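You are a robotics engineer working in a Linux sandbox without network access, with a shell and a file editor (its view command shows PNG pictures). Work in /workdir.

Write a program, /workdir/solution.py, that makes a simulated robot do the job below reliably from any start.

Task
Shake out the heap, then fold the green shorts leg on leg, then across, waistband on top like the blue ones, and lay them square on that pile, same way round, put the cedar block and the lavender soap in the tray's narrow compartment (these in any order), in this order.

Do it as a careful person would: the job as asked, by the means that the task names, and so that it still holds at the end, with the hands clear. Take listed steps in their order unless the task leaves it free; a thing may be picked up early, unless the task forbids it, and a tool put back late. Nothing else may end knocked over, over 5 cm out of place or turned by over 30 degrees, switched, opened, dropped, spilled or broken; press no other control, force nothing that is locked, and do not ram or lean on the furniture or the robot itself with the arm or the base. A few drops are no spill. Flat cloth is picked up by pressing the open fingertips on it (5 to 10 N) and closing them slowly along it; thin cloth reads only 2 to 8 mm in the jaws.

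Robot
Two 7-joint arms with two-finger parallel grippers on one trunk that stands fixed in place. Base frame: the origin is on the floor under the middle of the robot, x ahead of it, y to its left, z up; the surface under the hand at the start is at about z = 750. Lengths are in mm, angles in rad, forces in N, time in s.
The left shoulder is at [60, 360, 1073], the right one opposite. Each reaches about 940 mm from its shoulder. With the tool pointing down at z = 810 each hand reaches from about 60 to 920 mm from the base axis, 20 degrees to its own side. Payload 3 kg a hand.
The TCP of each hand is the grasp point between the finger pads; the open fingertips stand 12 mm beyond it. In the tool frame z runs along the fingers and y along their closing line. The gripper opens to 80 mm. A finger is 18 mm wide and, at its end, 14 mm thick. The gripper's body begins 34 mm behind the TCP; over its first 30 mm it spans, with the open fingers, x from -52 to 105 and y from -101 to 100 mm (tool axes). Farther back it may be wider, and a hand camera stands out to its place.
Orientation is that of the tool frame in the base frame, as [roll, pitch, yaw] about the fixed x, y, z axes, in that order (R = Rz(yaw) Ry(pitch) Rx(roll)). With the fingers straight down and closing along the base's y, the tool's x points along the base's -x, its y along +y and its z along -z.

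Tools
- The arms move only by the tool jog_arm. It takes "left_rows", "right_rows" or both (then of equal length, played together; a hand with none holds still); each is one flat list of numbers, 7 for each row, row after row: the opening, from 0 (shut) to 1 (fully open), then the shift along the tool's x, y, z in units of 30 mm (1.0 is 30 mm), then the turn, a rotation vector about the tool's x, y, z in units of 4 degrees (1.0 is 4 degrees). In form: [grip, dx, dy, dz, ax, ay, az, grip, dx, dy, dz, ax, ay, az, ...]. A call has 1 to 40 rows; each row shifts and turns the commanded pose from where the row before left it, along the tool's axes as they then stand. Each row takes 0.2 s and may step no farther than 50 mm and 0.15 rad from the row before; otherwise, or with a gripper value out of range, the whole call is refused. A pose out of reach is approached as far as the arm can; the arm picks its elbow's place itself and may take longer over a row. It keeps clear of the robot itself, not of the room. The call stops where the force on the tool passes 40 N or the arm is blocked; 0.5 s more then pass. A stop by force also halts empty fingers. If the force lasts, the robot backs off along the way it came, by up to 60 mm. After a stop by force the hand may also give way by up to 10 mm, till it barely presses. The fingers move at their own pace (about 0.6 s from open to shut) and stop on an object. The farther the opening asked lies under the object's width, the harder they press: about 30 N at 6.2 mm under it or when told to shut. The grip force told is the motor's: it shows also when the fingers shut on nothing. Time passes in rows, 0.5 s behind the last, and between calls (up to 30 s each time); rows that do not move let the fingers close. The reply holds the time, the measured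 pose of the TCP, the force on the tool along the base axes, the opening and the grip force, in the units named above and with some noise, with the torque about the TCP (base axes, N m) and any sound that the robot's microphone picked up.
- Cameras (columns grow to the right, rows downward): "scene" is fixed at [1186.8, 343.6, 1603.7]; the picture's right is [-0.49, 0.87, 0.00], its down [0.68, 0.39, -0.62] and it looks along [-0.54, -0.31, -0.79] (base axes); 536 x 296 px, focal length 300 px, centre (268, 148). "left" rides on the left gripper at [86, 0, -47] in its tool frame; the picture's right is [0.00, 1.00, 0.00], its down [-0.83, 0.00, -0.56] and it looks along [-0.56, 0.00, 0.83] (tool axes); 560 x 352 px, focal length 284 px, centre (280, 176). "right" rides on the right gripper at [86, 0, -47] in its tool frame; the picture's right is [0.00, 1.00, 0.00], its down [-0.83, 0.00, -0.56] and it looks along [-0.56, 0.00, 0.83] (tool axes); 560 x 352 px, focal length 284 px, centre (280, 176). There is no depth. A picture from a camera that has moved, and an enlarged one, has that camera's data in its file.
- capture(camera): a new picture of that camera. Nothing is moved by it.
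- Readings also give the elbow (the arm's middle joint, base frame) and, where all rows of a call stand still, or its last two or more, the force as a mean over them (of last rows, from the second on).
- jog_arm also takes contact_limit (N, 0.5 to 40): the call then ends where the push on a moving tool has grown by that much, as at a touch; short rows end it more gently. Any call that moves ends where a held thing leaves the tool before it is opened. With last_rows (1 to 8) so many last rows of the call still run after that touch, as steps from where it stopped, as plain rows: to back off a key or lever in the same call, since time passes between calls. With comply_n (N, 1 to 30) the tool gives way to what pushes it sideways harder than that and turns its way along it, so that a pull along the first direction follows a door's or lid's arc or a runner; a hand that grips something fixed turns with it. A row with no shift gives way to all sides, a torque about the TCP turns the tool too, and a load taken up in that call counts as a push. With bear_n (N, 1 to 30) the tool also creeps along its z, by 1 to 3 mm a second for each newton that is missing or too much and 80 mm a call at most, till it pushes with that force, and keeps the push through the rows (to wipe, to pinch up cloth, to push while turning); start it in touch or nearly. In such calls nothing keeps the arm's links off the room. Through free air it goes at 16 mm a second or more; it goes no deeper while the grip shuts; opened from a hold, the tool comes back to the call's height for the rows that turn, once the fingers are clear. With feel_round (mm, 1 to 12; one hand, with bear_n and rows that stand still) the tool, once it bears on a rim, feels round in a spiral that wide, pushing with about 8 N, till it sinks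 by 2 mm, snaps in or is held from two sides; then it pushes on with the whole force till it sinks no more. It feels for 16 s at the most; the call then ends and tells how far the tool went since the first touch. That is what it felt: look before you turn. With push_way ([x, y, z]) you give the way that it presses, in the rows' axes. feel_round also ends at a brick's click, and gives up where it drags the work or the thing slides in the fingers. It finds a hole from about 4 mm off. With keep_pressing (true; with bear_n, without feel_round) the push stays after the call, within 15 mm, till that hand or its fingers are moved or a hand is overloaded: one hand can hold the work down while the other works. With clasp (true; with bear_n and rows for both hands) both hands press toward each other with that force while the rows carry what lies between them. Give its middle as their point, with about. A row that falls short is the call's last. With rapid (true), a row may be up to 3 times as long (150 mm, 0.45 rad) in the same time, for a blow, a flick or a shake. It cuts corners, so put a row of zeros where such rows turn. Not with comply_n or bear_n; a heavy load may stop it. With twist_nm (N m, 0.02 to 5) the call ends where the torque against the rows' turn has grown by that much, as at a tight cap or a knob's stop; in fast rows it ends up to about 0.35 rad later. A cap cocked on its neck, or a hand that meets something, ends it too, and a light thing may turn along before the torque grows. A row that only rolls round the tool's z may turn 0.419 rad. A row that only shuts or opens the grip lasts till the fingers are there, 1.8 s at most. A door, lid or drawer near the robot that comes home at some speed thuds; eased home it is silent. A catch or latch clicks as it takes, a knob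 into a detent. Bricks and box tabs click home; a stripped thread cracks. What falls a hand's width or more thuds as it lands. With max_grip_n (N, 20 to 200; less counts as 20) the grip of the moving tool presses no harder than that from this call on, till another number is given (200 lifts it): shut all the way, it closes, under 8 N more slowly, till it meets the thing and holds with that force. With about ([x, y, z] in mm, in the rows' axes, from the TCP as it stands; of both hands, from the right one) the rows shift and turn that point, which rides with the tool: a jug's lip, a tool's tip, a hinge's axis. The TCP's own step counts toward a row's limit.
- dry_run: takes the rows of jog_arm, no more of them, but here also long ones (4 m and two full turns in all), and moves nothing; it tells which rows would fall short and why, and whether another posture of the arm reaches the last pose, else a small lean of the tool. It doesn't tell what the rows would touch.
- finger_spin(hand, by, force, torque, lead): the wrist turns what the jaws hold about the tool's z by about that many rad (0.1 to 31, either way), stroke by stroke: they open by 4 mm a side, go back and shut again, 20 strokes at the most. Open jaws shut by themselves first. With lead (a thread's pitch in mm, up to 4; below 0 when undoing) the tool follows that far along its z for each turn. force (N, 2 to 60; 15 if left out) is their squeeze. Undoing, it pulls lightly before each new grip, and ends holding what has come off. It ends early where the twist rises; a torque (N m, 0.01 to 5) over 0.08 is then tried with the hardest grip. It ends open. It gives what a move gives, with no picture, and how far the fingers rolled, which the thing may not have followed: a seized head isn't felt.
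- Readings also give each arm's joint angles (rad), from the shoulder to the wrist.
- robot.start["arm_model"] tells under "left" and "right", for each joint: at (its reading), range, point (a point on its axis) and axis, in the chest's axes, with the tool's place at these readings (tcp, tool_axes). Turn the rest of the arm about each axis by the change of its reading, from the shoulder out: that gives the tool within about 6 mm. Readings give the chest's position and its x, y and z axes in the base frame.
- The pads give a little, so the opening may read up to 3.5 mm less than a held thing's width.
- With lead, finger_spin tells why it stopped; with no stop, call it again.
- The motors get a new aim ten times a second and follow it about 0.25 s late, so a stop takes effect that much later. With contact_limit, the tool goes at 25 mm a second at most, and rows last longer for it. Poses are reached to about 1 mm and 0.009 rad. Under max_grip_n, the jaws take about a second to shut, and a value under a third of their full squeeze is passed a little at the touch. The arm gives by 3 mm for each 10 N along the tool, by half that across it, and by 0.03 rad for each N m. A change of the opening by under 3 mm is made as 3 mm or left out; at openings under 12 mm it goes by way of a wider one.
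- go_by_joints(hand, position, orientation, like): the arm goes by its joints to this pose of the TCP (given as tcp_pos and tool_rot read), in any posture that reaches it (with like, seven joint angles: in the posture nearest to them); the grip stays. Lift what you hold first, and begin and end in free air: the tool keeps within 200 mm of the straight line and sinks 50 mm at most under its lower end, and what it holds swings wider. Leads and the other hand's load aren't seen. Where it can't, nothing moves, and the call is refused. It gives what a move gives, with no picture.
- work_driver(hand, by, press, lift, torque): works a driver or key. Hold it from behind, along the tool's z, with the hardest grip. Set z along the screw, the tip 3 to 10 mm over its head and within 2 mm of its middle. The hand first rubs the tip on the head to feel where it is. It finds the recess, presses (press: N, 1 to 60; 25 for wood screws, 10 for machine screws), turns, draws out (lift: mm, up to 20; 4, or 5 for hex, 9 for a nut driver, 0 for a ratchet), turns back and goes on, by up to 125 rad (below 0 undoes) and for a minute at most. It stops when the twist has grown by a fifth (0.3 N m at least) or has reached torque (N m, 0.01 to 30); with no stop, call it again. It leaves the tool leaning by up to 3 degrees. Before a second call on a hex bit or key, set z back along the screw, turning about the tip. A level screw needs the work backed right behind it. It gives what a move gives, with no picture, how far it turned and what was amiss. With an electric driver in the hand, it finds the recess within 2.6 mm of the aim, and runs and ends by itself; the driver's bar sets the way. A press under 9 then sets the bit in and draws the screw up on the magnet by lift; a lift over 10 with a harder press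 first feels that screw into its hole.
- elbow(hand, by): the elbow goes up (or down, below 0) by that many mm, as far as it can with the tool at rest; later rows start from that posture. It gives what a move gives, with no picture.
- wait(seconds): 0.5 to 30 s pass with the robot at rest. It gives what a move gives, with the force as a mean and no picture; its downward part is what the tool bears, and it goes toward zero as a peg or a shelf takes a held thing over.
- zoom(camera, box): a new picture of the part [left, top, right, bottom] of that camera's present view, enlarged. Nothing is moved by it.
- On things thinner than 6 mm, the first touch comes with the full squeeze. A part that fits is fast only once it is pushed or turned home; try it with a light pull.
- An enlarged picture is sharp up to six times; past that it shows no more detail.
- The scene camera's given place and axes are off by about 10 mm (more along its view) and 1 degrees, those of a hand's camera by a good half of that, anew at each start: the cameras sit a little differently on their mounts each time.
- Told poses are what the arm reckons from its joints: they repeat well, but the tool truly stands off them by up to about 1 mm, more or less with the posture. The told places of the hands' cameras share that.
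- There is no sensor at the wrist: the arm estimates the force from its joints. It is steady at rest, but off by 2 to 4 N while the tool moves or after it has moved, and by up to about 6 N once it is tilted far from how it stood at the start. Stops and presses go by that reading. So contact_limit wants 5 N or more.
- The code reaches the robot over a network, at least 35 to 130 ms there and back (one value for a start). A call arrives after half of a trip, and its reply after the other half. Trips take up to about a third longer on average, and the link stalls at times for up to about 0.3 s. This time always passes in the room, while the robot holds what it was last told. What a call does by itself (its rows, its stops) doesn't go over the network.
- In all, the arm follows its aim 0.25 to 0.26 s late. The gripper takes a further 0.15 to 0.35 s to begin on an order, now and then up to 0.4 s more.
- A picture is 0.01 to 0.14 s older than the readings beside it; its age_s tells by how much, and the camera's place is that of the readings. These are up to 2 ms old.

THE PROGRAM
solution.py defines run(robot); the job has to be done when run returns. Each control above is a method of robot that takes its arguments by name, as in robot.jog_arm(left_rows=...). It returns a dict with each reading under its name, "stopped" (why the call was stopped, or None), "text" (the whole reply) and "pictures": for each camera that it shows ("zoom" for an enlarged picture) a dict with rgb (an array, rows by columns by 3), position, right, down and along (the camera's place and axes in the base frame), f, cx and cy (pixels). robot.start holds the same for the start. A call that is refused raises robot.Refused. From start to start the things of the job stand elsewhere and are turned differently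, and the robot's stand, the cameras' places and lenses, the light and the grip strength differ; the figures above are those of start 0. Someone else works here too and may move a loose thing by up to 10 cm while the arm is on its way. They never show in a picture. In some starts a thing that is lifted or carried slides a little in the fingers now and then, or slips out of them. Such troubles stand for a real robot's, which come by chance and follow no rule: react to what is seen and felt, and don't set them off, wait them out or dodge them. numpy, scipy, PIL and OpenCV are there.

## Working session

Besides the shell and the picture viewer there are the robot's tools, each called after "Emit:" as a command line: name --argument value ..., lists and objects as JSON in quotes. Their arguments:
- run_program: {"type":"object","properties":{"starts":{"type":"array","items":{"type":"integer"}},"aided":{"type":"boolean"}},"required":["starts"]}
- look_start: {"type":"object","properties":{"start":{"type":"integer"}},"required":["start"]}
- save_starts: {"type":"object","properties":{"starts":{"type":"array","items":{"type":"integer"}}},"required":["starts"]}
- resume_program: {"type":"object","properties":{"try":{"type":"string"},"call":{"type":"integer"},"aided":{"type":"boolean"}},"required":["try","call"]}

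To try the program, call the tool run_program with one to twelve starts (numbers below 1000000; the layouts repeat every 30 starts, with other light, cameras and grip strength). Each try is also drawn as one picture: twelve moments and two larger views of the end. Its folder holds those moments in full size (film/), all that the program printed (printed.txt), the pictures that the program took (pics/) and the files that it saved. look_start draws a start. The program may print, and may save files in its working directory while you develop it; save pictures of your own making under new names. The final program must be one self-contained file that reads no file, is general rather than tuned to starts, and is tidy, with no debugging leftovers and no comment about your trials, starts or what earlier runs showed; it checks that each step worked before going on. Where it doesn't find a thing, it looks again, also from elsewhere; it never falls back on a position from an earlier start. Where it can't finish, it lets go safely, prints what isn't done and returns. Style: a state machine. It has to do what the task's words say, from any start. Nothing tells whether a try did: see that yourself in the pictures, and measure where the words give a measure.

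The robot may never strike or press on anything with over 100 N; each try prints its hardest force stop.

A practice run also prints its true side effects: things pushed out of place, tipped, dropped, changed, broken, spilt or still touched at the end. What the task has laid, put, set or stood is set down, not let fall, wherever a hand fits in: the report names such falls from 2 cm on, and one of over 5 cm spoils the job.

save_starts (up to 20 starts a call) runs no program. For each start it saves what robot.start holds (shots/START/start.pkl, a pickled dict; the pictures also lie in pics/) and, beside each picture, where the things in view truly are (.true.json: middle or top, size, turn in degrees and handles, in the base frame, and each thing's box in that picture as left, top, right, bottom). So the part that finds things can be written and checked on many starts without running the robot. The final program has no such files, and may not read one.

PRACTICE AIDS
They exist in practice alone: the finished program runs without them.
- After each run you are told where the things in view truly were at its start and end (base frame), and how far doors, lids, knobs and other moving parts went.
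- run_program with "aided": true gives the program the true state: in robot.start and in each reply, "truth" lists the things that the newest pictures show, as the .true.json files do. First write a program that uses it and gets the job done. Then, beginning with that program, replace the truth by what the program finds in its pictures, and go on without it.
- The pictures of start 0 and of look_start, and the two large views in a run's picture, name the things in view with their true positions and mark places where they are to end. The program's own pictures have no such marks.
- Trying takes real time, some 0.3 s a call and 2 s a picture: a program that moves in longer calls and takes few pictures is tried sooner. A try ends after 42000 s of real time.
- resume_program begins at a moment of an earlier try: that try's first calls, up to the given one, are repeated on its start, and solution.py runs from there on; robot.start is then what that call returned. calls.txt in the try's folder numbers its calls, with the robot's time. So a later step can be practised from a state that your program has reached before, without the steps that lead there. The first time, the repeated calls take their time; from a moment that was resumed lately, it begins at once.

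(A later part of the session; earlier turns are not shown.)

```bash
cd /workdir && ls dev && wc -l dev/core.py dev/vis.py dev/cal.py dev/cloth.py dev/job.py dev/dbg.py dev/dbg2.py && cat dev/b.sh && cat dev/core.py
```

```text
b.sh
cal.py
chain.py
chopt.py
chopt2.py
cloth.py
col.npz
col.py
col2.py
core.py
dbg.py
dbg2.py
e1.py
e2.py
e3.py
e4.py
e5.py
e6.py
e7.py
e8.py
e8m.py
e9.py
job.py
l.sh
lib0.py
m0.png
m1.png
m2.png
mk.sh
mock.py
mont.py
room1.txt
show.py
t.py
t2.py
t3.py
tcal.py
tile.py
troom.py
v.png
v1.py
v2.py
v3.py
v4.py
v5.py
v6.py
vis.py
  265 dev/core.py
  164 dev/vis.py
   70 dev/cal.py
  209 dev/cloth.py
  518 dev/job.py
   25 dev/dbg.py
   30 dev/dbg2.py
 1281 total
#!/bin/bash
cd /workdir; dev/mk.sh dev/core.py dev/vis.py dev/cal.py dev/cloth.py dev/job.py dev/dbg.py dev/dbg2.py "$@"
import cv2
import numpy as np
from scipy import ndimage, optimize
from scipy.spatial import cKDTree
from scipy.spatial.transform import Rotation

HANDS = ("left", "right")
SIDE = {"left": 1.0, "right": -1.0}
OTHER = {"left": "right", "right": "left"}
SHOULDER = {"left": np.array([60.0, 360.0, 1073.0]), "right": np.array([60.0, -360.0, 1073.0])}
TABLE_Z = 750.0
TIP = 12.0                 # the fingertips stand this far beyond the TCP
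WRIST_BACK = 207.0         # from the TCP back to the wrist, along the tool
WRIST_OFFSET = 88.0        # from the tool's axis to the wrist's centre
WRIST_REACH = 695.0        # shoulder to wrist centre, with a margin
WRIST_NEAR = 275.0         # the same with the elbow folded
CAMERA_AT = np.array([86.0, 0.0, -47.0])
CAMERA_AXES = np.array([[0.0, 1.0, 0.0], [-0.8268, 0.0, -0.5625], [-0.5625, 0.0, 0.8268]]).T
UP = np.array([0.0, 0.0, 1.0])
UPRIGHT = np.zeros(2)

TRAY = np.array([340.0, 440.0, 24.0])
TRAY_FLOOR = 6.0
NARROW_AT = 169.0          # from the tray's middle to that of its narrow compartment
NARROW = np.array([324.0, 86.0, 24.0])
PILE_Z = TABLE_Z + 36.0
FOLDED = np.array([265.0, 285.0])
BLOCKS = {"cedar block": ("cedar", (70.0, 40.0, 22.0)), "lavender soap": ("soap", (66.0, 42.0, 24.0))}


# ---------------------------------------------------------------- geometry

def unit(v):
    v = np.asarray(v, float)
    return v / max(np.linalg.norm(v), 1e-9)


def heading(v):
    return float(np.degrees(np.arctan2(v[1], v[0])))


def direction(degrees):
    return np.array([np.cos(np.radians(degrees)), np.sin(np.radians(degrees))])


def wrap(degrees, period=360.0):
    return (degrees + period / 2) % period - period / 2


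def left_of(v):
    return np.array([-v[1], v[0]])


def at(xy, z):
    return np.array([xy[0], xy[1], z], float)


def turn(axis, degrees):
    return Rotation.from_rotvec(unit(axis) * np.radians(degrees)).as_matrix()


def down(yaw):
    """Fingers down. At yaw 0 they close along y and the camera is on the robot's side."""
    return turn(UP, yaw) @ np.diag([-1.0, 1.0, -1.0])


def tip_toward(rot, way, degrees):
    """Swings the fingers toward a level direction."""
    return turn([way[1], -way[0], 0.0], degrees) @ rot


def wrist_state(hand, pos, rot):
    """Distance from the shoulder to the wrist's centre, and the roll of the last joint."""
    back = SHOULDER[hand] - (pos - WRIST_BACK * rot[:, 2])
    inward = unit(back - rot[:, 2] * (back @ rot[:, 2]))
    roll = np.degrees(np.arctan2(-np.cross(inward, rot[:, 0]) @ rot[:, 2], inward @ rot[:, 0]))
    return np.linalg.norm(back - WRIST_OFFSET * inward), wrap(SIDE[hand] * roll + 45.0) - 45.0


def within_reach(hand, pos, rot):
    """The orientation, leaned outward or inward just as far as it takes to reach the position."""
    outward = unit((pos - SHOULDER[hand])[:2])
    if wrist_state(hand, pos, rot)[0] < WRIST_NEAR:
        outward = -outward
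    best = None
    for lean in np.arange(0.0, 71.0, 1.0):
        leaned = tip_toward(rot, outward, lean)
        stretch = wrist_state(hand, pos, leaned)[0]
        excess = max(stretch - WRIST_REACH, WRIST_NEAR - stretch)
        if excess <= 0.0:
            return leaned
        if best is None or excess < best[0]:
            best = excess, leaned
    return best[1]


def camera_pose(eye, target, yaw):
    """Tool pose that puts a hand's camera at the eye, looking at the target."""
    along = unit(np.asarray(target, float) - eye)
    right = at(direction(yaw + 90.0), 0.0)
    right = unit(right - along * (right @ along))
    rot = np.stack([right, np.cross(along, right), along], 1) @ CAMERA_AXES.T
    rot = Rotation.from_matrix(rot).as_matrix()
    return np.asarray(eye, float) - rot @ CAMERA_AT, rot


def project(pic, points):
    rel = np.asarray(points, float) - pic["position"]
    depth = np.maximum(rel @ pic["along"], 1.0)
    return np.stack([pic["cx"] + pic["f"] * (rel @ pic["right"]) / depth,
                     pic["cy"] + pic["f"] * (rel @ pic["down"]) / depth], -1)


def unproject(pic, pixels, z):
    pixels = np.asarray(pixels, float)
    ray = ((pixels[..., :1] - pic["cx"]) * pic["right"]
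           + (pixels[..., 1:] - pic["cy"]) * pic["down"]) / pic["f"] + pic["along"]
    return pic["position"] + ray * ((z - pic["position"][2]) / ray[..., 2:])


# ---------------------------------------------------------------- the arms

class Way:
    """A waypoint of one hand. What is left out stays as it was."""

    def __init__(self, pos=None, yaw=None, tilt=None, grip=None):
        self.pos, self.yaw, self.tilt, self.grip = pos, yaw, tilt, grip


def tilt_toward(way, degrees):
    """A tilt: the level vector toward which the fingers swing, as long as the angle."""
    return unit(way[:2]) * degrees


def orientation(yaw, tilt):
    angle = np.linalg.norm(tilt)
    return tip_toward(down(yaw), tilt, angle) if angle > 1e-6 else down(yaw)


def yaw_and_tilt(hand, pos, rot):
    """Splits an orientation into a tilt and the yaw on the wrist's own side of its limits."""
    angle = np.degrees(np.arccos(np.clip(-rot[2, 2], -1.0, 1.0)))
    tilt = tilt_toward(rot[:2, 2], angle)
    upright = tip_toward(rot, tilt, -angle) if angle > 1e-6 else rot
    return wrist_yaw(hand, pos, heading(-upright[:2, 0])), tilt


def wrist_yaw(hand, pos, yaw):
    middle = heading(pos - SHOULDER[hand]) - 45.0 * SIDE[hand]
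    return middle + wrap(yaw - middle)


class Arms:
    """Both arms, moved through waypoints in the base frame."""

    def __init__(self, robot):
        self.robot = robot
        self.last = robot.start
        self.grip = {h: self.gap(h) / 80.0 if self.gap(h) > 15.0 else 0.0 for h in HANDS}
        self.grip = {h: min(g, 1.0) for h, g in self.grip.items()}
        self.aim = {h: (self.pos(h), self.rot(h)) for h in HANDS}
        self.wish = {h: yaw_and_tilt(h, *self.aim[h]) for h in HANDS}

    def pos(self, hand):
        return np.array(self.last[hand + "_tcp_pos"], float)

    def rot(self, hand):
        return Rotation.from_euler("xyz", self.last[hand + "_tool_rot"]).as_matrix()

    def gap(self, hand):
        return float(self.last[hand + "_finger_gap"])

    def force(self, hand):
        return np.array(self.last[hand + "_force"], float)

    def call(self, name, **arguments):
        reply = getattr(self.robot, name)(**arguments)
        if "left_tcp_pos" in reply:
            self.last = reply
        return reply

    def picture(self, camera):
        return self.call("capture", camera=camera)["pictures"][camera]

    def zoom(self, camera, box):
        return self.call("zoom", camera=camera, box=[int(v) for v in box])["pictures"]["zoom"]

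    def rows(self, hand, track):
        pos, rot = self.aim[hand]
        rows = []
        for next_pos, next_rot, grip in track:
            shift = rot.T @ (next_pos - pos) / 30.0
            spin = Rotation.from_matrix(rot.T @ next_rot).as_rotvec() / np.radians(4.0)
            rows += [float(v) for v in (grip, *shift, *spin)]
            pos, rot = next_pos, next_rot
        return rows

    def play(self, tracks, **options):
        """Plays tracks of (position, orientation, grip). True if all hands got to their ends."""
        length = len(next(iter(tracks.values())))
        for first in range(0, length, 40):
            parts = {h: track[first:first + 40] for h, track in tracks.items()}
            reply = self.call("jog_arm", **{h + "_rows": self.rows(h, p) for h, p in parts.items()},
                              **options)
            arrived = not reply["stopped"]
            for hand, part in parts.items():
                pos, rot, self.grip[hand] = part[-1]
                there = (np.linalg.norm(self.pos(hand) - pos) < 12.0
                         and Rotation.from_matrix(rot.T @ self.rot(hand)).magnitude() < 0.08)
                if there and not reply["stopped"] and "bear_n" not in options:
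                    self.aim[hand] = pos, rot
                else:
                    self.aim[hand] = self.pos(hand), self.rot(hand)
                    if not there and "bear_n" not in options:
                        self.wish[hand] = yaw_and_tilt(hand, *self.aim[hand])
                        arrived = False
            if not arrived:
                return False
        return True

    def plan(self, ways, step, spin):
        state = {h: (self.aim[h][0], *self.wish[h], self.grip[h]) for h in ways}
        tracks = {h: [] for h in ways}
        for leg in zip(*ways.values()):
            goal = {h: tuple(old if new is None else new for old, new in
                             zip(state[h], (w.pos, w.yaw, w.tilt, w.grip))) for h, w in zip(ways, leg)}
            before = {h: tracks[h][-1][1] if tracks[h] else self.aim[h][1] for h in ways}
            count = max(max(np.linalg.norm(np.asarray(goal[h][0]) - state[h][0]) / step,
                            np.hypot(goal[h][1] - state[h][1],
                                     np.linalg.norm(goal[h][2] - state[h][2])) / spin)
                        for h in ways)
            count = max(int(np.ceil(count - 1e-6)), 1)
            samples = {h: [self.sample(h, state[h], goal[h], (i + 1) / count) for i in range(count)]
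                       for h in ways}
            for i in range(count):
                swing = max(np.degrees(Rotation.from_matrix(before[h].T @ samples[h][i][1]).magnitude())
                            for h in ways)
                pieces = max(int(np.ceil(swing / (spin + 0.3))), 1)
                for h in ways:
                    start = tracks[h][-1][0] if tracks[h] else self.aim[h][0]
                    pos, rot, grip = samples[h][i]
                    twist = Rotation.from_matrix(before[h].T @ rot).as_rotvec()
                    tracks[h] += [(start + (pos - start) * t,
                                   before[h] @ Rotation.from_rotvec(twist * t).as_matrix(), grip)
                                  for t in np.arange(1, pieces + 1) / pieces]
                    before[h] = rot
            state = goal
        for h in ways:
            self.wish[h] = state[h][1], np.asarray(state[h][2], float)
        return tracks

    @staticmethod
    def sample(hand, start, goal, t):
        pos, yaw, tilt = (a + (np.asarray(b, float) - a) * t for a, b in zip(start[:3], goal[:3]))
        return pos, within_reach(hand, pos, orientation(yaw, tilt)), goal[3]

    def move(self, ways, step=48.0, hold=0, **options):
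        """Moves the named hands together, each through its own list of waypoints."""
        ways = {h: w if isinstance(w, list) else [w] for h, w in ways.items()}
        longest = max(len(w) for w in ways.values())
        ways = {h: w + [Way()] * (longest - len(w)) for h, w in ways.items()}
        if step > 49.0:
            options["rapid"] = True
        tracks = self.plan(ways, step, 17.0 if step > 49.0 else 8.0)
        return self.play({h: t + t[-1:] * hold for h, t in tracks.items()}, **options)
```

```bash
cd /workdir && cat dev/job.py
```

```text
# ---------------------------------------------------------------- the job

SURVEY = [{"left": ([600, 300, 1200], [600, 0, 750], -90), "right": ([600, -520, 1150], [600, -280, 750], 90)},
          {"left": ([720, 130, 1180], [560, 20, 750], -180), "right": ([740, -330, 1150], [580, -330, 750], 180)},
          {"left": ([380, 190, 1330], [600, 190, 750], 0), "right": ([470, -340, 1200], [580, -340, 750], 0)}]
OVERVIEW = SURVEY[-1]
SIDE_VIEW = ([480, -400, 950], [480, 0, 950], 90)
TAIL_VIEW = ([520, -230, 1130], [520, 60, 750], 90)
BITE = 30.0                # how far inside a corner the fingers pinch
PRESS = 7.0
FOLD_AT = 254.0            # from the waist to the cross fold
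FOLD_REST = -254.0
FOLD_MIDDLE = 138.0
FOLD_OPENING = 76.0
INSET = 18.0
DRAW_IN = [(460, 320), (420, 275), (320, 170), (200, 70), (100, 45), (80, 28)]
SWING = [(-76, 307), (41, 318), (157, 328), (146, 230), (143, 117), (92, 93), (61, 69), (31, 46), (0, 24)]
BLOCK_VIEWS = [(380, 120, 1080), (330, 300, 1150), (330, -60, 1150), (200, 130, 1080)]
BLOCK_SPOTS = {"cedar block": -45.0, "lavender soap": 75.0}


class Mishap(Exception):
    """A step did not work out; the hands let go and the job looks afresh."""


def view(hand, eye, target, yaw):
    pos, rot = camera_pose(np.array(eye, float), target, yaw)
    own, tilt = yaw_and_tilt(hand, pos, rot)
    return Way(pos, yaw + wrap(own - yaw), tilt, 1.0)


def above(hand, xy, yaw, grip):
    """The waypoint that puts a hand's camera straight over a place, as near that yaw as the arm allows."""
    for off in sorted(range(-180, 180, 15), key=abs):
        for lean in (20.0, 32.0):
            tilt = -lean * direction(yaw + off)
            rot = orientation(yaw + off, tilt)
            pos = at(xy, TABLE_Z + 240.0) - rot @ CAMERA_AT
            if attainable(hand, pos, rot) and abs(wrist_yaw(hand, pos, yaw + off) - yaw - off) < 1.0:
                return Way(pos, yaw + off, tilt, grip)
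    raise Mishap("a place is out of reach")


class Job:
    """A state machine: each state is a method that returns the next one."""

    def __init__(self, robot):
        self.arms = Arms(robot)
        self.mount = {hand: np.zeros(6) for hand in HANDS}
        self.near = self.left = self.tray = self.pile = None
        self.blocks = {}
        self.cloth = self.frame = self.pair = self.held = None
        self.span = self.length = 0.0
        self.shakes = 0
        self.tried = []
        self.loose = list(BLOCKS)
        self.recover = self.look

    def run(self, state):
        while state:
            try:
                state = state()
            except Mishap as mishap:
                note("mishap", mishap)
                state = self.let_go

    # ------------------------------------------------------------ means

    def see(self, hand):
        return remounted(self.arms.picture(hand), self.mount[hand])

    def go(self, ways, **options):
        if not self.arms.move(ways, **options):
            raise Mishap("a move was stopped")

    def travel(self, ways):
        """Takes empty hands up from the work and then to their places."""
        routes = {}
        for hand, way in ways.items():
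            pos = self.arms.aim[hand][0]
            routes[hand] = [Way(at(pos, max(pos[2], TABLE_Z + 125.0))), way]
        if all(np.allclose(route[0].pos, self.arms.aim[h][0]) for h, route in routes.items()):
            routes = {h: route[1:] for h, route in routes.items()}
        return self.arms.move(routes, step=100.0)

    def overview(self):
        ways = {hand: view(hand, *OVERVIEW[hand]) for hand in HANDS}
        self.travel(ways)

    def see_cloth(self, from_far):
        """The shorts on the table. Raised parts show truest from straight above them."""
        middle = np.mean(self.lane())
        far = ([self.near + 400.0, middle, 1330.0], [self.near + 205.0, middle, TABLE_Z], -180.0)
        self.travel({"left": view("left", *(far if from_far else OVERVIEW["left"])),
                     "right": view("right", *OVERVIEW["right"])})
        return find_cloth(self.see("left"), self.table_map())

    def obstacles(self):
        heap = Box(self.pile.world(-FOLDED / 2), self.pile.yaw, [*FOLDED, PILE_Z + 4.0 - TABLE_Z])
        return [self.tray, heap, *self.blocks.values()]

    def lane(self):
        """The right and left bounds of the free part of the table."""
        return max(box.corners()[:, 1].max() for box in self.obstacles()), self.left

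    def table_map(self):
        return Map(self.near - 60.0, self.near + 720.0, self.tray.origin[1] - 150.0, self.left + 80.0, 2.0)

    def holds(self, hand):
        return self.arms.grip[hand] == 0.0 and self.arms.gap(hand) > 0.8

    def check_hold(self, *hands):
        if not all(self.holds(hand) for hand in hands):
            raise Mishap("the cloth is not in the fingers")

    def pinch_corner(self, hand, corner, later=0.0):
        xy = corner.tip + BITE * corner.inward
        if xy[0] < self.near + 22.0 or xy[1] > self.left - 22.0:
            return None
        pinch = plan_pinch(hand, xy, heading(corner.inward) + 90.0, self.obstacles(), later)
        if pinch:
            pinch.corner, pinch.later = corner, later
        return pinch

    def aim(self, pinches):
        """Looks at each corner from straight above, where its height doesn't shift it."""
        self.travel({hand: above(hand, pinch.corner.tip, pinch.yaw, pinch.opening / 80.0) for hand, pinch in pinches.items()})
        better = {}
        for hand, pinch in pinches.items():
            x, y = pinch.corner.tip
            cloth = find_cloth(self.see(hand), Map(x - 130, x + 130, y - 130, y + 130, 1.5), 1500.0)
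            corner = cloth and cloth.corner(-pinch.corner.inward, pinch.corner.tip, 60.0)
            if corner is None or np.linalg.norm(corner.tip - pinch.corner.tip) > 62.0:
                raise Mishap("the corner is no longer there")
            note("aim", hand, pinch.corner.tip, corner.tip, corner.inward)
            corner.inward = unit(corner.inward + pinch.corner.inward)
            better[hand] = self.pinch_corner(hand, corner, pinch.later) or pinch
        return better

    def hover(self, pinches):
        if not self.travel({h: Way(p.pos + 75.0 * UP, p.yaw, p.tilt, p.opening / 80.0) for h, p in pinches.items()}):
            raise Mishap("a hand did not get over the cloth")

    def pinch(self, pinches):
        self.hover(pinches)
        self.press(pinches)

    def press(self, pinches, press=PRESS):
        """Presses the open fingertips on the cloth and closes them slowly along it."""
        arms = self.arms
        self.go({h: [Way(p.pos + 40.0 * UP), Way(p.pos - 12.0 * p.rot[:, 2])] for h, p in pinches.items()}, step=30.0)
        arms.play({h: [(*arms.aim[h], g) for g in p.opening / 80.0 * np.array([1, 1, 1, 0.75, 0.5, 0.25, 0])]
                   for h, p in pinches.items()}, bear_n=press)
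        if arms.last["stopped"]:
            arms.play({h: [(*arms.aim[h], 0.0)] * 2 for h in pinches})
        self.check_hold(*pinches)

    def release(self, hands, opening=36.0):
        self.arms.move({hand: Way(grip=opening / 80.0) for hand in hands})

    def shake(self, hands, stroke, times):
        arms = self.arms
        arms.play({h: [(arms.aim[h][0] + stroke * k, arms.aim[h][1], 0.0) for k in (1, 1, 0, 0) * times]
                   for h in hands}, rapid=True)
        self.check_hold(*hands)

    # ------------------------------------------------------------ states

    def survey(self):
        """Trues up the hand cameras and finds the table, the tray, the pile and the blocks."""
        views = [(h, self.arms.robot.start["pictures"][h]) for h in HANDS if h in self.arms.robot.start["pictures"]]
        for poses in SURVEY:
            self.travel({hand: view(hand, *poses[hand]) for hand in HANDS})
            views += [(hand, self.arms.picture(hand)) for hand in HANDS]
        self.mount = mount_errors(views)
        pics = [remounted(pic, self.mount[hand]) for hand, pic in views]
        self.near, self.left = find_table(pics[-2])
        self.tray = find_tray(pics[-1], self.near)
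        self.pile = find_pile(pics[-1], self.tray)
        for pic in pics:
            self.note_blocks(pic)
        return self.look

    def note_blocks(self, pic):
        grid = Map(self.near + 10.0, self.near + 640.0, -700.0, 300.0, 1.5)
        allowed = self.tray.distance(grid.xy) > 3.0
        for name in BLOCKS:
            block = find_block(pic, name, grid, allowed)
            if block:
                self.blocks[name] = block

    def look(self):
        """Sees how the shorts lie and picks the step that takes them furthest."""
        (kind, held), self.held = self.held or (None, None), None
        cloth = self.cloth = self.see_cloth(kind == "waist")
        if cloth is None:
            return None
        if cloth.area < 0.4 * FLAT.area:
            return self.lift_heap
        match, frame = cloth.fit(FLAT)
        note("flat", match, frame.origin, frame.yaw, cloth.area)
        if match < 20.0 and abs(frame.yaw) < 25.0:
            self.frame = frame
            return self.fold_legs
        other, straddled = cloth.fit(STRADDLED)
        note("straddled", other, straddled.origin, straddled.yaw)
        if min(match, other) < 26.0 and kind != "waist":
            frame = frame if match < other else straddled
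            if self.choose_pair([cloth.waist_corner(frame, side) for side in (1, -1)], "waist"):
                return self.take_pair
        if held:
            tips = cloth.tips()
            pairs = [(a, b) for i, a in enumerate(tips) for b in tips[:i]
                     if max(min(np.linalg.norm(c.tip - xy) for xy in held) for c in (a, b)) > 150.0]
            for a, b in sorted(pairs, key=lambda pair: -np.linalg.norm(pair[0].tip - pair[1].tip))[:3]:
                if np.linalg.norm(a.tip - b.tip) > 400.0 and self.choose_pair([a, b], "tips"):
                    return self.take_pair
        return self.lift_heap

    def choose_pair(self, corners, kind):
        """Shares two corners out to the hands, if both can be pinched."""
        corners = sorted(corners, key=lambda c: -c.tip[1] - 0.2 * c.tip[0])
        for order in (corners, corners[::-1]):
            across = heading(order[1].tip - order[0].tip)
            if abs(wrap(across + 90.0)) > 115.0:
                continue
            pinches, turns = {}, {}
            for hand, corner, toward in zip(HANDS, order, (across, across + 180.0)):
                turns[hand] = wrap(-90.0 - across) - 45.0 * SIDE[hand] - wrap(heading(corner.inward) - toward)
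                pinches[hand] = self.pinch_corner(hand, corner, turns[hand])
            if all(pinches.values()):
                self.pair, self.kind = pinches, kind
                return True
        return False

    def lift_heap(self):
        """Takes the heap by one of its tips."""
        tips = self.cloth.tips() + [self.cloth.corner(direction(a)) for a in (90, 45, 0, 135, -45, 180, -90)]
        tips.sort(key=lambda c: sum(np.linalg.norm(c.tip - old) < 30.0 for old in self.tried))
        for corner in tips:
            pinch = self.pinch_corner("left", corner)
            if pinch:
                self.tried.append(corner.tip)
                self.pinch({"left": pinch})
                self.shakes = 0
                return self.shake_out
        return None

    def shake_out(self):
        """Shakes the shorts from the left hand and trails them out, their lowest tip last."""
        arms = self.arms
        right, left = self.lane()
        top = np.array([self.near + 150.0, right + 110.0, 1460.0])
        self.go({"left": [Way(arms.aim["left"][0] + 120.0 * UP), Way(top, -90.0, UPRIGHT)],
                 "right": [Way(), view("right", *SIDE_VIEW)]}, step=75.0)
        self.shake(["left"], -90.0 * UP, 2)
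        self.shakes += 1
        self.length = hanging_length(self.see("right"), arms.pos("left")) or 600.0
        note("length", self.length)
        low = at(top, min(TABLE_Z + self.length + 25.0, top[2]))
        end = np.array([top[0] + 70.0, left - 140.0, low[2] - 190.0])
        self.go({"left": [Way(low), Way(end)], "right": [Way(), view("right", *TAIL_VIEW)]})
        self.check_hold("left")
        if self.length > 600.0 or self.shakes > 2 or self.shakes > 1 and self.length > 530.0:
            return self.take_tail
        return self.change_hold

    def tail(self):
        cloth = find_cloth(self.see("right"), self.table_map())
        if cloth is None:
            raise Mishap("the shorts are not in view")
        return cloth.corner([-0.15, -1.0])

    def change_hold(self):
        """Lays the shorts down and takes them by the tip that hung lowest."""
        self.go({"left": Way([self.near + 420.0, self.left - 170.0, TABLE_Z + 70.0])}, step=70.0)
        self.release(["left"], 60.0)
        pinch = self.pinch_corner("left", self.tail())
        if pinch is None:
            return self.look
        self.travel({"left": Way(at(self.arms.aim["left"][0], TABLE_Z + 220.0)), "right": view("right", *SIDE_VIEW)})
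        self.pinch({"left": pinch})
        return self.shake_out

    def take_tail(self):
        pinch = self.pinch_corner("right", self.tail(), 45.0)
        if pinch is None:
            raise Mishap("the lowest tip is out of reach")
        self.pinch({"right": pinch})
        self.span, self.kind = 0.86 * self.length, "tips"
        self.yaws = {"left": -135.0, "right": pinch.yaw + 45.0}
        return self.spread

    def take_pair(self):
        pinches = self.aim(self.pair)
        self.yaws = {hand: pinch.yaw + pinch.later for hand, pinch in pinches.items()}
        self.span = np.linalg.norm(pinches["left"].xy - pinches["right"].xy) - 25.0
        self.pinch(pinches)
        return self.spread

    def spread(self):
        """Shakes the shorts out between both hands and draws them onto the table over its edge."""
        arms = self.arms
        right, left = self.lane()
        widest = min(345.0 if self.kind == "waist" else 530.0, left - right - 70.0)
        middle = min(max(self.tray.corners()[:, 1].max() + 320.0, right + 45.0 + widest / 2), left - 25.0 - widest / 2)
        span = min(self.span, widest - 40.0)

        def both(span, *points):
            return {h: [Way([self.near + x, middle + span / 2 * SIDE[h], TABLE_Z + z], self.yaws[h], UPRIGHT)
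                        for x, z in points] for h in HANDS}

        ways = both(span, (190.0, 590.0))
        self.go({h: [Way(arms.aim[h][0] + 90.0 * UP)] + ways[h] for h in HANDS}, step=60.0, hold=2)
        self.check_hold(*HANDS)
        taut = not arms.move(both(widest, (190.0, 590.0)), step=5.0, contact_limit=5.0)
        span = np.linalg.norm(arms.pos("left") - arms.pos("right")) - 8.0 * taut
        self.go(both(span, (190.0, 590.0)))
        self.shake(HANDS, np.array([-100.0, 0.0, 0.0]), 2)
        self.go(both(span, (-60.0, 580.0)), step=35.0, hold=3)
        self.check_hold(*HANDS)
        self.go(both(span, (-55.0, 170.0), (80.0, 60.0), (430.0, 55.0), (458.0, 26.0)))
        self.check_hold(*HANDS)
        self.held = self.kind, [arms.pos(h)[:2] for h in HANDS]
        self.release(HANDS)
        return self.look

    def let_go(self):
        """Sets down whatever cloth is still held, in the free middle of the table."""
        arms = self.arms
        holding = [hand for hand in HANDS if self.holds(hand)]
        empty = [hand for hand in HANDS if hand not in holding]
        if empty:
            self.release(empty, 60.0)
            self.travel({hand: Way([520.0, 430.0 * SIDE[hand], 1150.0], -90.0 * SIDE[hand], UPRIGHT) for hand in empty})
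        if holding:
            middle = np.array([self.near + 230.0, np.mean(self.lane())])
            middle -= np.mean([arms.pos(hand)[:2] for hand in holding], 0)
            if min(arms.pos(hand)[2] for hand in holding) > TABLE_Z + 32.0:
                arms.move({h: [Way(at(arms.pos(h), 1400.0)), Way(at(arms.pos(h)[:2] + middle, 1400.0), tilt=UPRIGHT),
                               Way(at(arms.pos(h)[:2] + middle, TABLE_Z + 80.0))] for h in holding}, step=60.0)
            self.release(holding, 60.0)
        return self.recover

    def carry(self, pinches, stations, span=None, tilts=None):
        """Waypoints that take both pinches through stations (x, y, height, heading) of the line between them."""
        line = pinches["left"].xy - pinches["right"].xy
        half = (span or np.linalg.norm(line)) / 2
        return {h: [Way(at(np.array([x, y]) + half * SIDE[h] * direction(yaw), TABLE_Z + height),
                        pinches[h].yaw + wrap(yaw - heading(line)), tilts[h] if tilts else UPRIGHT)
                    for x, y, height, yaw in stations] for h in HANDS}

    def lift_off(self, pinches, height):
        """Stations that raise two pinches from the table and turn them till the hands are side by side."""
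        middle = (pinches["left"].xy + pinches["right"].xy) / 2
        start = heading(pinches["left"].xy - pinches["right"].xy)
        return [(*middle, max(height * rise, 70.0), start + wrap(90.0 - start) * part)
                for rise, part in ((0.2, 0.0), (0.5, 0.22), (0.8, 0.5), (1.0, 0.75), (1.0, 1.0))]

    def gather(self, hand, pinch):
        """Draws the cloth under the open fingertips half way together, and leaves it there."""
        self.go({hand: [Way(pinch.pos + 40.0 * UP), Way(pinch.pos - 10.0 * pinch.rot[:, 2])]}, step=30.0)
        self.arms.play({hand: [(*self.arms.aim[hand], g) for g in (1.0, 1.0, 1.0, 0.8, 0.6, 0.45, 0.45)]}, bear_n=6.0)
        self.go({hand: [Way(pinch.pos + 25.0 * UP), Way(pinch.pos + 50.0 * UP, grip=1.0)]}, step=25.0)

    def fold_legs(self):
        """Lifts the shorts by their middle line, so that leg hangs on leg, and lays them down so."""
        frame = self.frame
        waist, between = self.cloth.middle_line(frame)
        pinches = {h: plan_pinch(h, xy, frame.yaw + 90.0, self.obstacles(), 90.0, 0.0, 80.0, facing=facing)
                   for h, xy, facing in (("left", waist, 180.0), ("right", between, 0.0))}
        note("legs", {h: (p.xy, p.yaw, p.tilt) if p else None for h, p in pinches.items()})
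        self.hover(pinches)
        self.gather("right", pinches["right"])
        self.press(pinches)
        y = self.left - 130.0 - np.linalg.norm(waist - between) / 2
        self.go(self.carry(pinches, self.lift_off(pinches, 340.0)[:-1] + [(self.near + 400.0, y, 350.0, 90.0)]), hold=2)
        self.check_hold(*HANDS)
        self.shake(HANDS, np.array([-70.0, 0.0, 0.0]), 2)
        self.go(self.carry(pinches, [(self.near + x, y, height, 90.0) for x, height in DRAW_IN]), step=40.0)
        self.check_hold(*HANDS)
        self.release(HANDS)
        return self.check_legs

    def check_legs(self):
        self.cloth = self.see_cloth(False)
        match, self.frame = self.cloth.fit(LEG_ON_LEG)
        note("leg on leg", match, self.frame.origin, self.frame.yaw, self.cloth.area)
        return self.fold_across if match < 22.0 else self.look

    def fold_across(self):
        """Picks the shorts up along the line of the cross fold, so that both halves hang down."""
        frame, local = self.frame, self.frame.local(self.cloth.outline)
        waist = np.median(local[(local[:, 0] > -90.0) & (abs(local[:, 1] + WAIST / 2) < 60.0), 0])
        line = waist - FOLD_AT
        band = local[abs(local[:, 0] - line - 8.0) < 14.0, 1]
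        edges = {"left": np.median(band[band > -100.0]), "right": np.median(band[band < -100.0])}
        pinches = {h: plan_pinch(h, frame.world([line, edges[h] - INSET * SIDE[h]]), frame.yaw, self.obstacles(),
                                 leeway=0.0, opening=FOLD_OPENING, facing=frame.yaw - 90.0 * SIDE[h]) for h in HANDS}
        note("across", waist, edges, {h: (p.xy, p.yaw, p.tilt) if p else None for h, p in pinches.items()})
        self.see_pile()
        self.hover(pinches)
        self.press(pinches, 8.0)
        self.pair = pinches
        self.go(self.carry(pinches, self.lift_off(pinches, PILE_Z - TABLE_Z + SWING[0][1])), hold=1)
        self.check_hold(*HANDS)
        return self.lay_on_pile

    def see_pile(self):
        pic = self.see("right")
        tray = find_tray(pic, self.near)
        pile = tray and find_pile(pic, tray)
        if pile:
            self.tray, self.pile = tray, pile

    def lay_on_pile(self):
        """Swings the hanging halves out over the pile and lays them down, the fold last."""
        arms = self.arms

        ready, *swing = [(*self.pile.world([ahead + FOLD_REST, -FOLD_MIDDLE]), PILE_Z - TABLE_Z + height,
                          self.pile.yaw + 90.0) for ahead, height in SWING]
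        tilts = {"left": tilt_toward(self.pile.origin - SHOULDER["left"][:2], 25.0), "right": np.array([12.0, 0.0])}
        self.go(self.carry(self.pair, [ready], tilts=tilts), step=30.0, hold=8)
        self.check_hold(*HANDS)
        arms.play({h: [(way.pos, within_reach(h, way.pos, orientation(way.yaw, way.tilt)), 0.0) for way in ways]
                   for h, ways in self.carry(self.pair, swing, tilts=tilts).items()}, rapid=True)
        self.release(HANDS, 30.0)
        self.go({h: Way(arms.aim[h][0] + at(self.pile.axes[0] * -45.0, 35.0)) for h in HANDS}, step=20.0)
        return self.check_pile

    def check_pile(self):
        self.overview()
        x, y = self.tray.origin
        cloth = find_cloth(self.see("right"), Map(x - 260, x + 260, y - 320, y + 320, 1.5), z=PILE_Z + 15.0)
        local = self.pile.local(cloth.outline)
        note("packet", local.min(0), local.max(0), cloth.area)
        self.recover = self.seek_block
        return self.seek_block

    def block_map(self):
        return Map(self.near + 10.0, self.near + 640.0, -700.0, 300.0, 1.5)

    def see_block(self, name):
        """The block as the right hand's camera shows it, on the table or in the narrow compartment."""
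        pic, grid = self.see("right"), self.block_map()
        self.note_blocks(pic)
        return (find_block(pic, name, grid, self.tray.distance(grid.xy) > 2.0)
                or find_block(pic, name, grid, self.narrow().distance(grid.xy) < 3.0, TABLE_Z + TRAY_FLOOR))

    def narrow(self):
        return Box(self.tray.world([0.0, NARROW_AT]), self.tray.yaw, NARROW)

    def stack(self):
        return Box(self.pile.world(-FOLDED / 2), self.pile.yaw, [*FOLDED + 20.0, PILE_Z + 40.0 - TABLE_Z])

    def seek_block(self):
        """Looks for the next block, from several places till it is seen."""
        if not self.loose:
            return self.finish
        for x, y, z in BLOCK_VIEWS:
            eye = np.array([self.near + x, self.tray.origin[1] + y, z])
            self.travel({"right": view("right", eye, at(eye[:2] + [0.0, 60.0], TABLE_Z), 90.0)})
            self.block = self.see_block(self.loose[0])
            if self.block:
                return self.take_block
        return None

    def take_block(self):
        """Comes over the block, makes sure that it is still there, and grips it."""
        name, block = self.loose[0], self.block
        if self.narrow().distance(block.corners()).max() < 5.0:
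            self.blocks.pop(self.loose.pop(0), None)
            return self.seek_block
        spot = Frame(self.tray.world([BLOCK_SPOTS[name], NARROW_AT + 3.0]), self.tray.yaw)
        others = [self.tray, self.stack()] + [box for other, box in self.blocks.items() if other != name]
        for final in (False, True):
            self.plan = plan_carry(block, spot, others, [self.stack()])
            if self.plan is None:
                return None
            take = self.plan.take
            note("carry", name, block.origin, block.yaw, self.plan.__dict__)
            if not final:
                self.travel({"right": Way(take.pos + 100.0 * UP, take.yaw, take.tilt, take.grip)})
                block = self.see_block(name)
                if block is None:
                    return self.seek_block
                if np.linalg.norm(block.origin - self.block.origin) > 8.0:
                    self.block = block
                    return self.take_block
        self.go({"right": [Way(take.pos + 95.0 * UP, take.yaw, take.tilt, take.grip), Way(take.pos + 34.0 * UP)]}, step=30.0)
        self.go({"right": Way(take.pos)}, step=5.0, contact_limit=8.0)
        self.arms.move({"right": Way(grip=0.0)}, hold=1)
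        if abs(self.arms.gap("right") - self.plan.width) > 7.0:
            raise Mishap("the block is not in the fingers")
        return self.put_block

    def put_block(self):
        """Carries the block low, round the pile, and sets it down in the narrow compartment."""
        arms, take, put = self.arms, self.plan.take, self.plan.put
        rise = 48.0 * UP
        corner = at(self.tray.world([max(self.tray.local(take.pos)[0], TRAY[0] / 2 + 50.0), NARROW_AT]), take.pos[2])
        route = [Way(take.pos + rise), Way(corner + rise, put.yaw, put.tilt), Way(at(put.pos, take.pos[2]) + rise)]
        self.go({"right": route + [Way(put.pos + 28.0 * UP)]}, step=30.0)
        if abs(arms.gap("right") - self.plan.width) > 7.0:
            raise Mishap("the block has slipped")
        arms.move({"right": Way(put.pos - 6.0 * UP)}, step=4.0, contact_limit=7.0)
        arms.move({"right": Way(grip=take.grip)})
        self.go({"right": Way(put.pos + 100.0 * UP)}, step=35.0)
        self.block = self.see_block(self.loose[0])
        note("put", self.block and self.tray.local(self.block.origin))
        return self.take_block if self.block else self.seek_block

    def finish(self):
        self.overview()
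        self.see("right")
        return None
```

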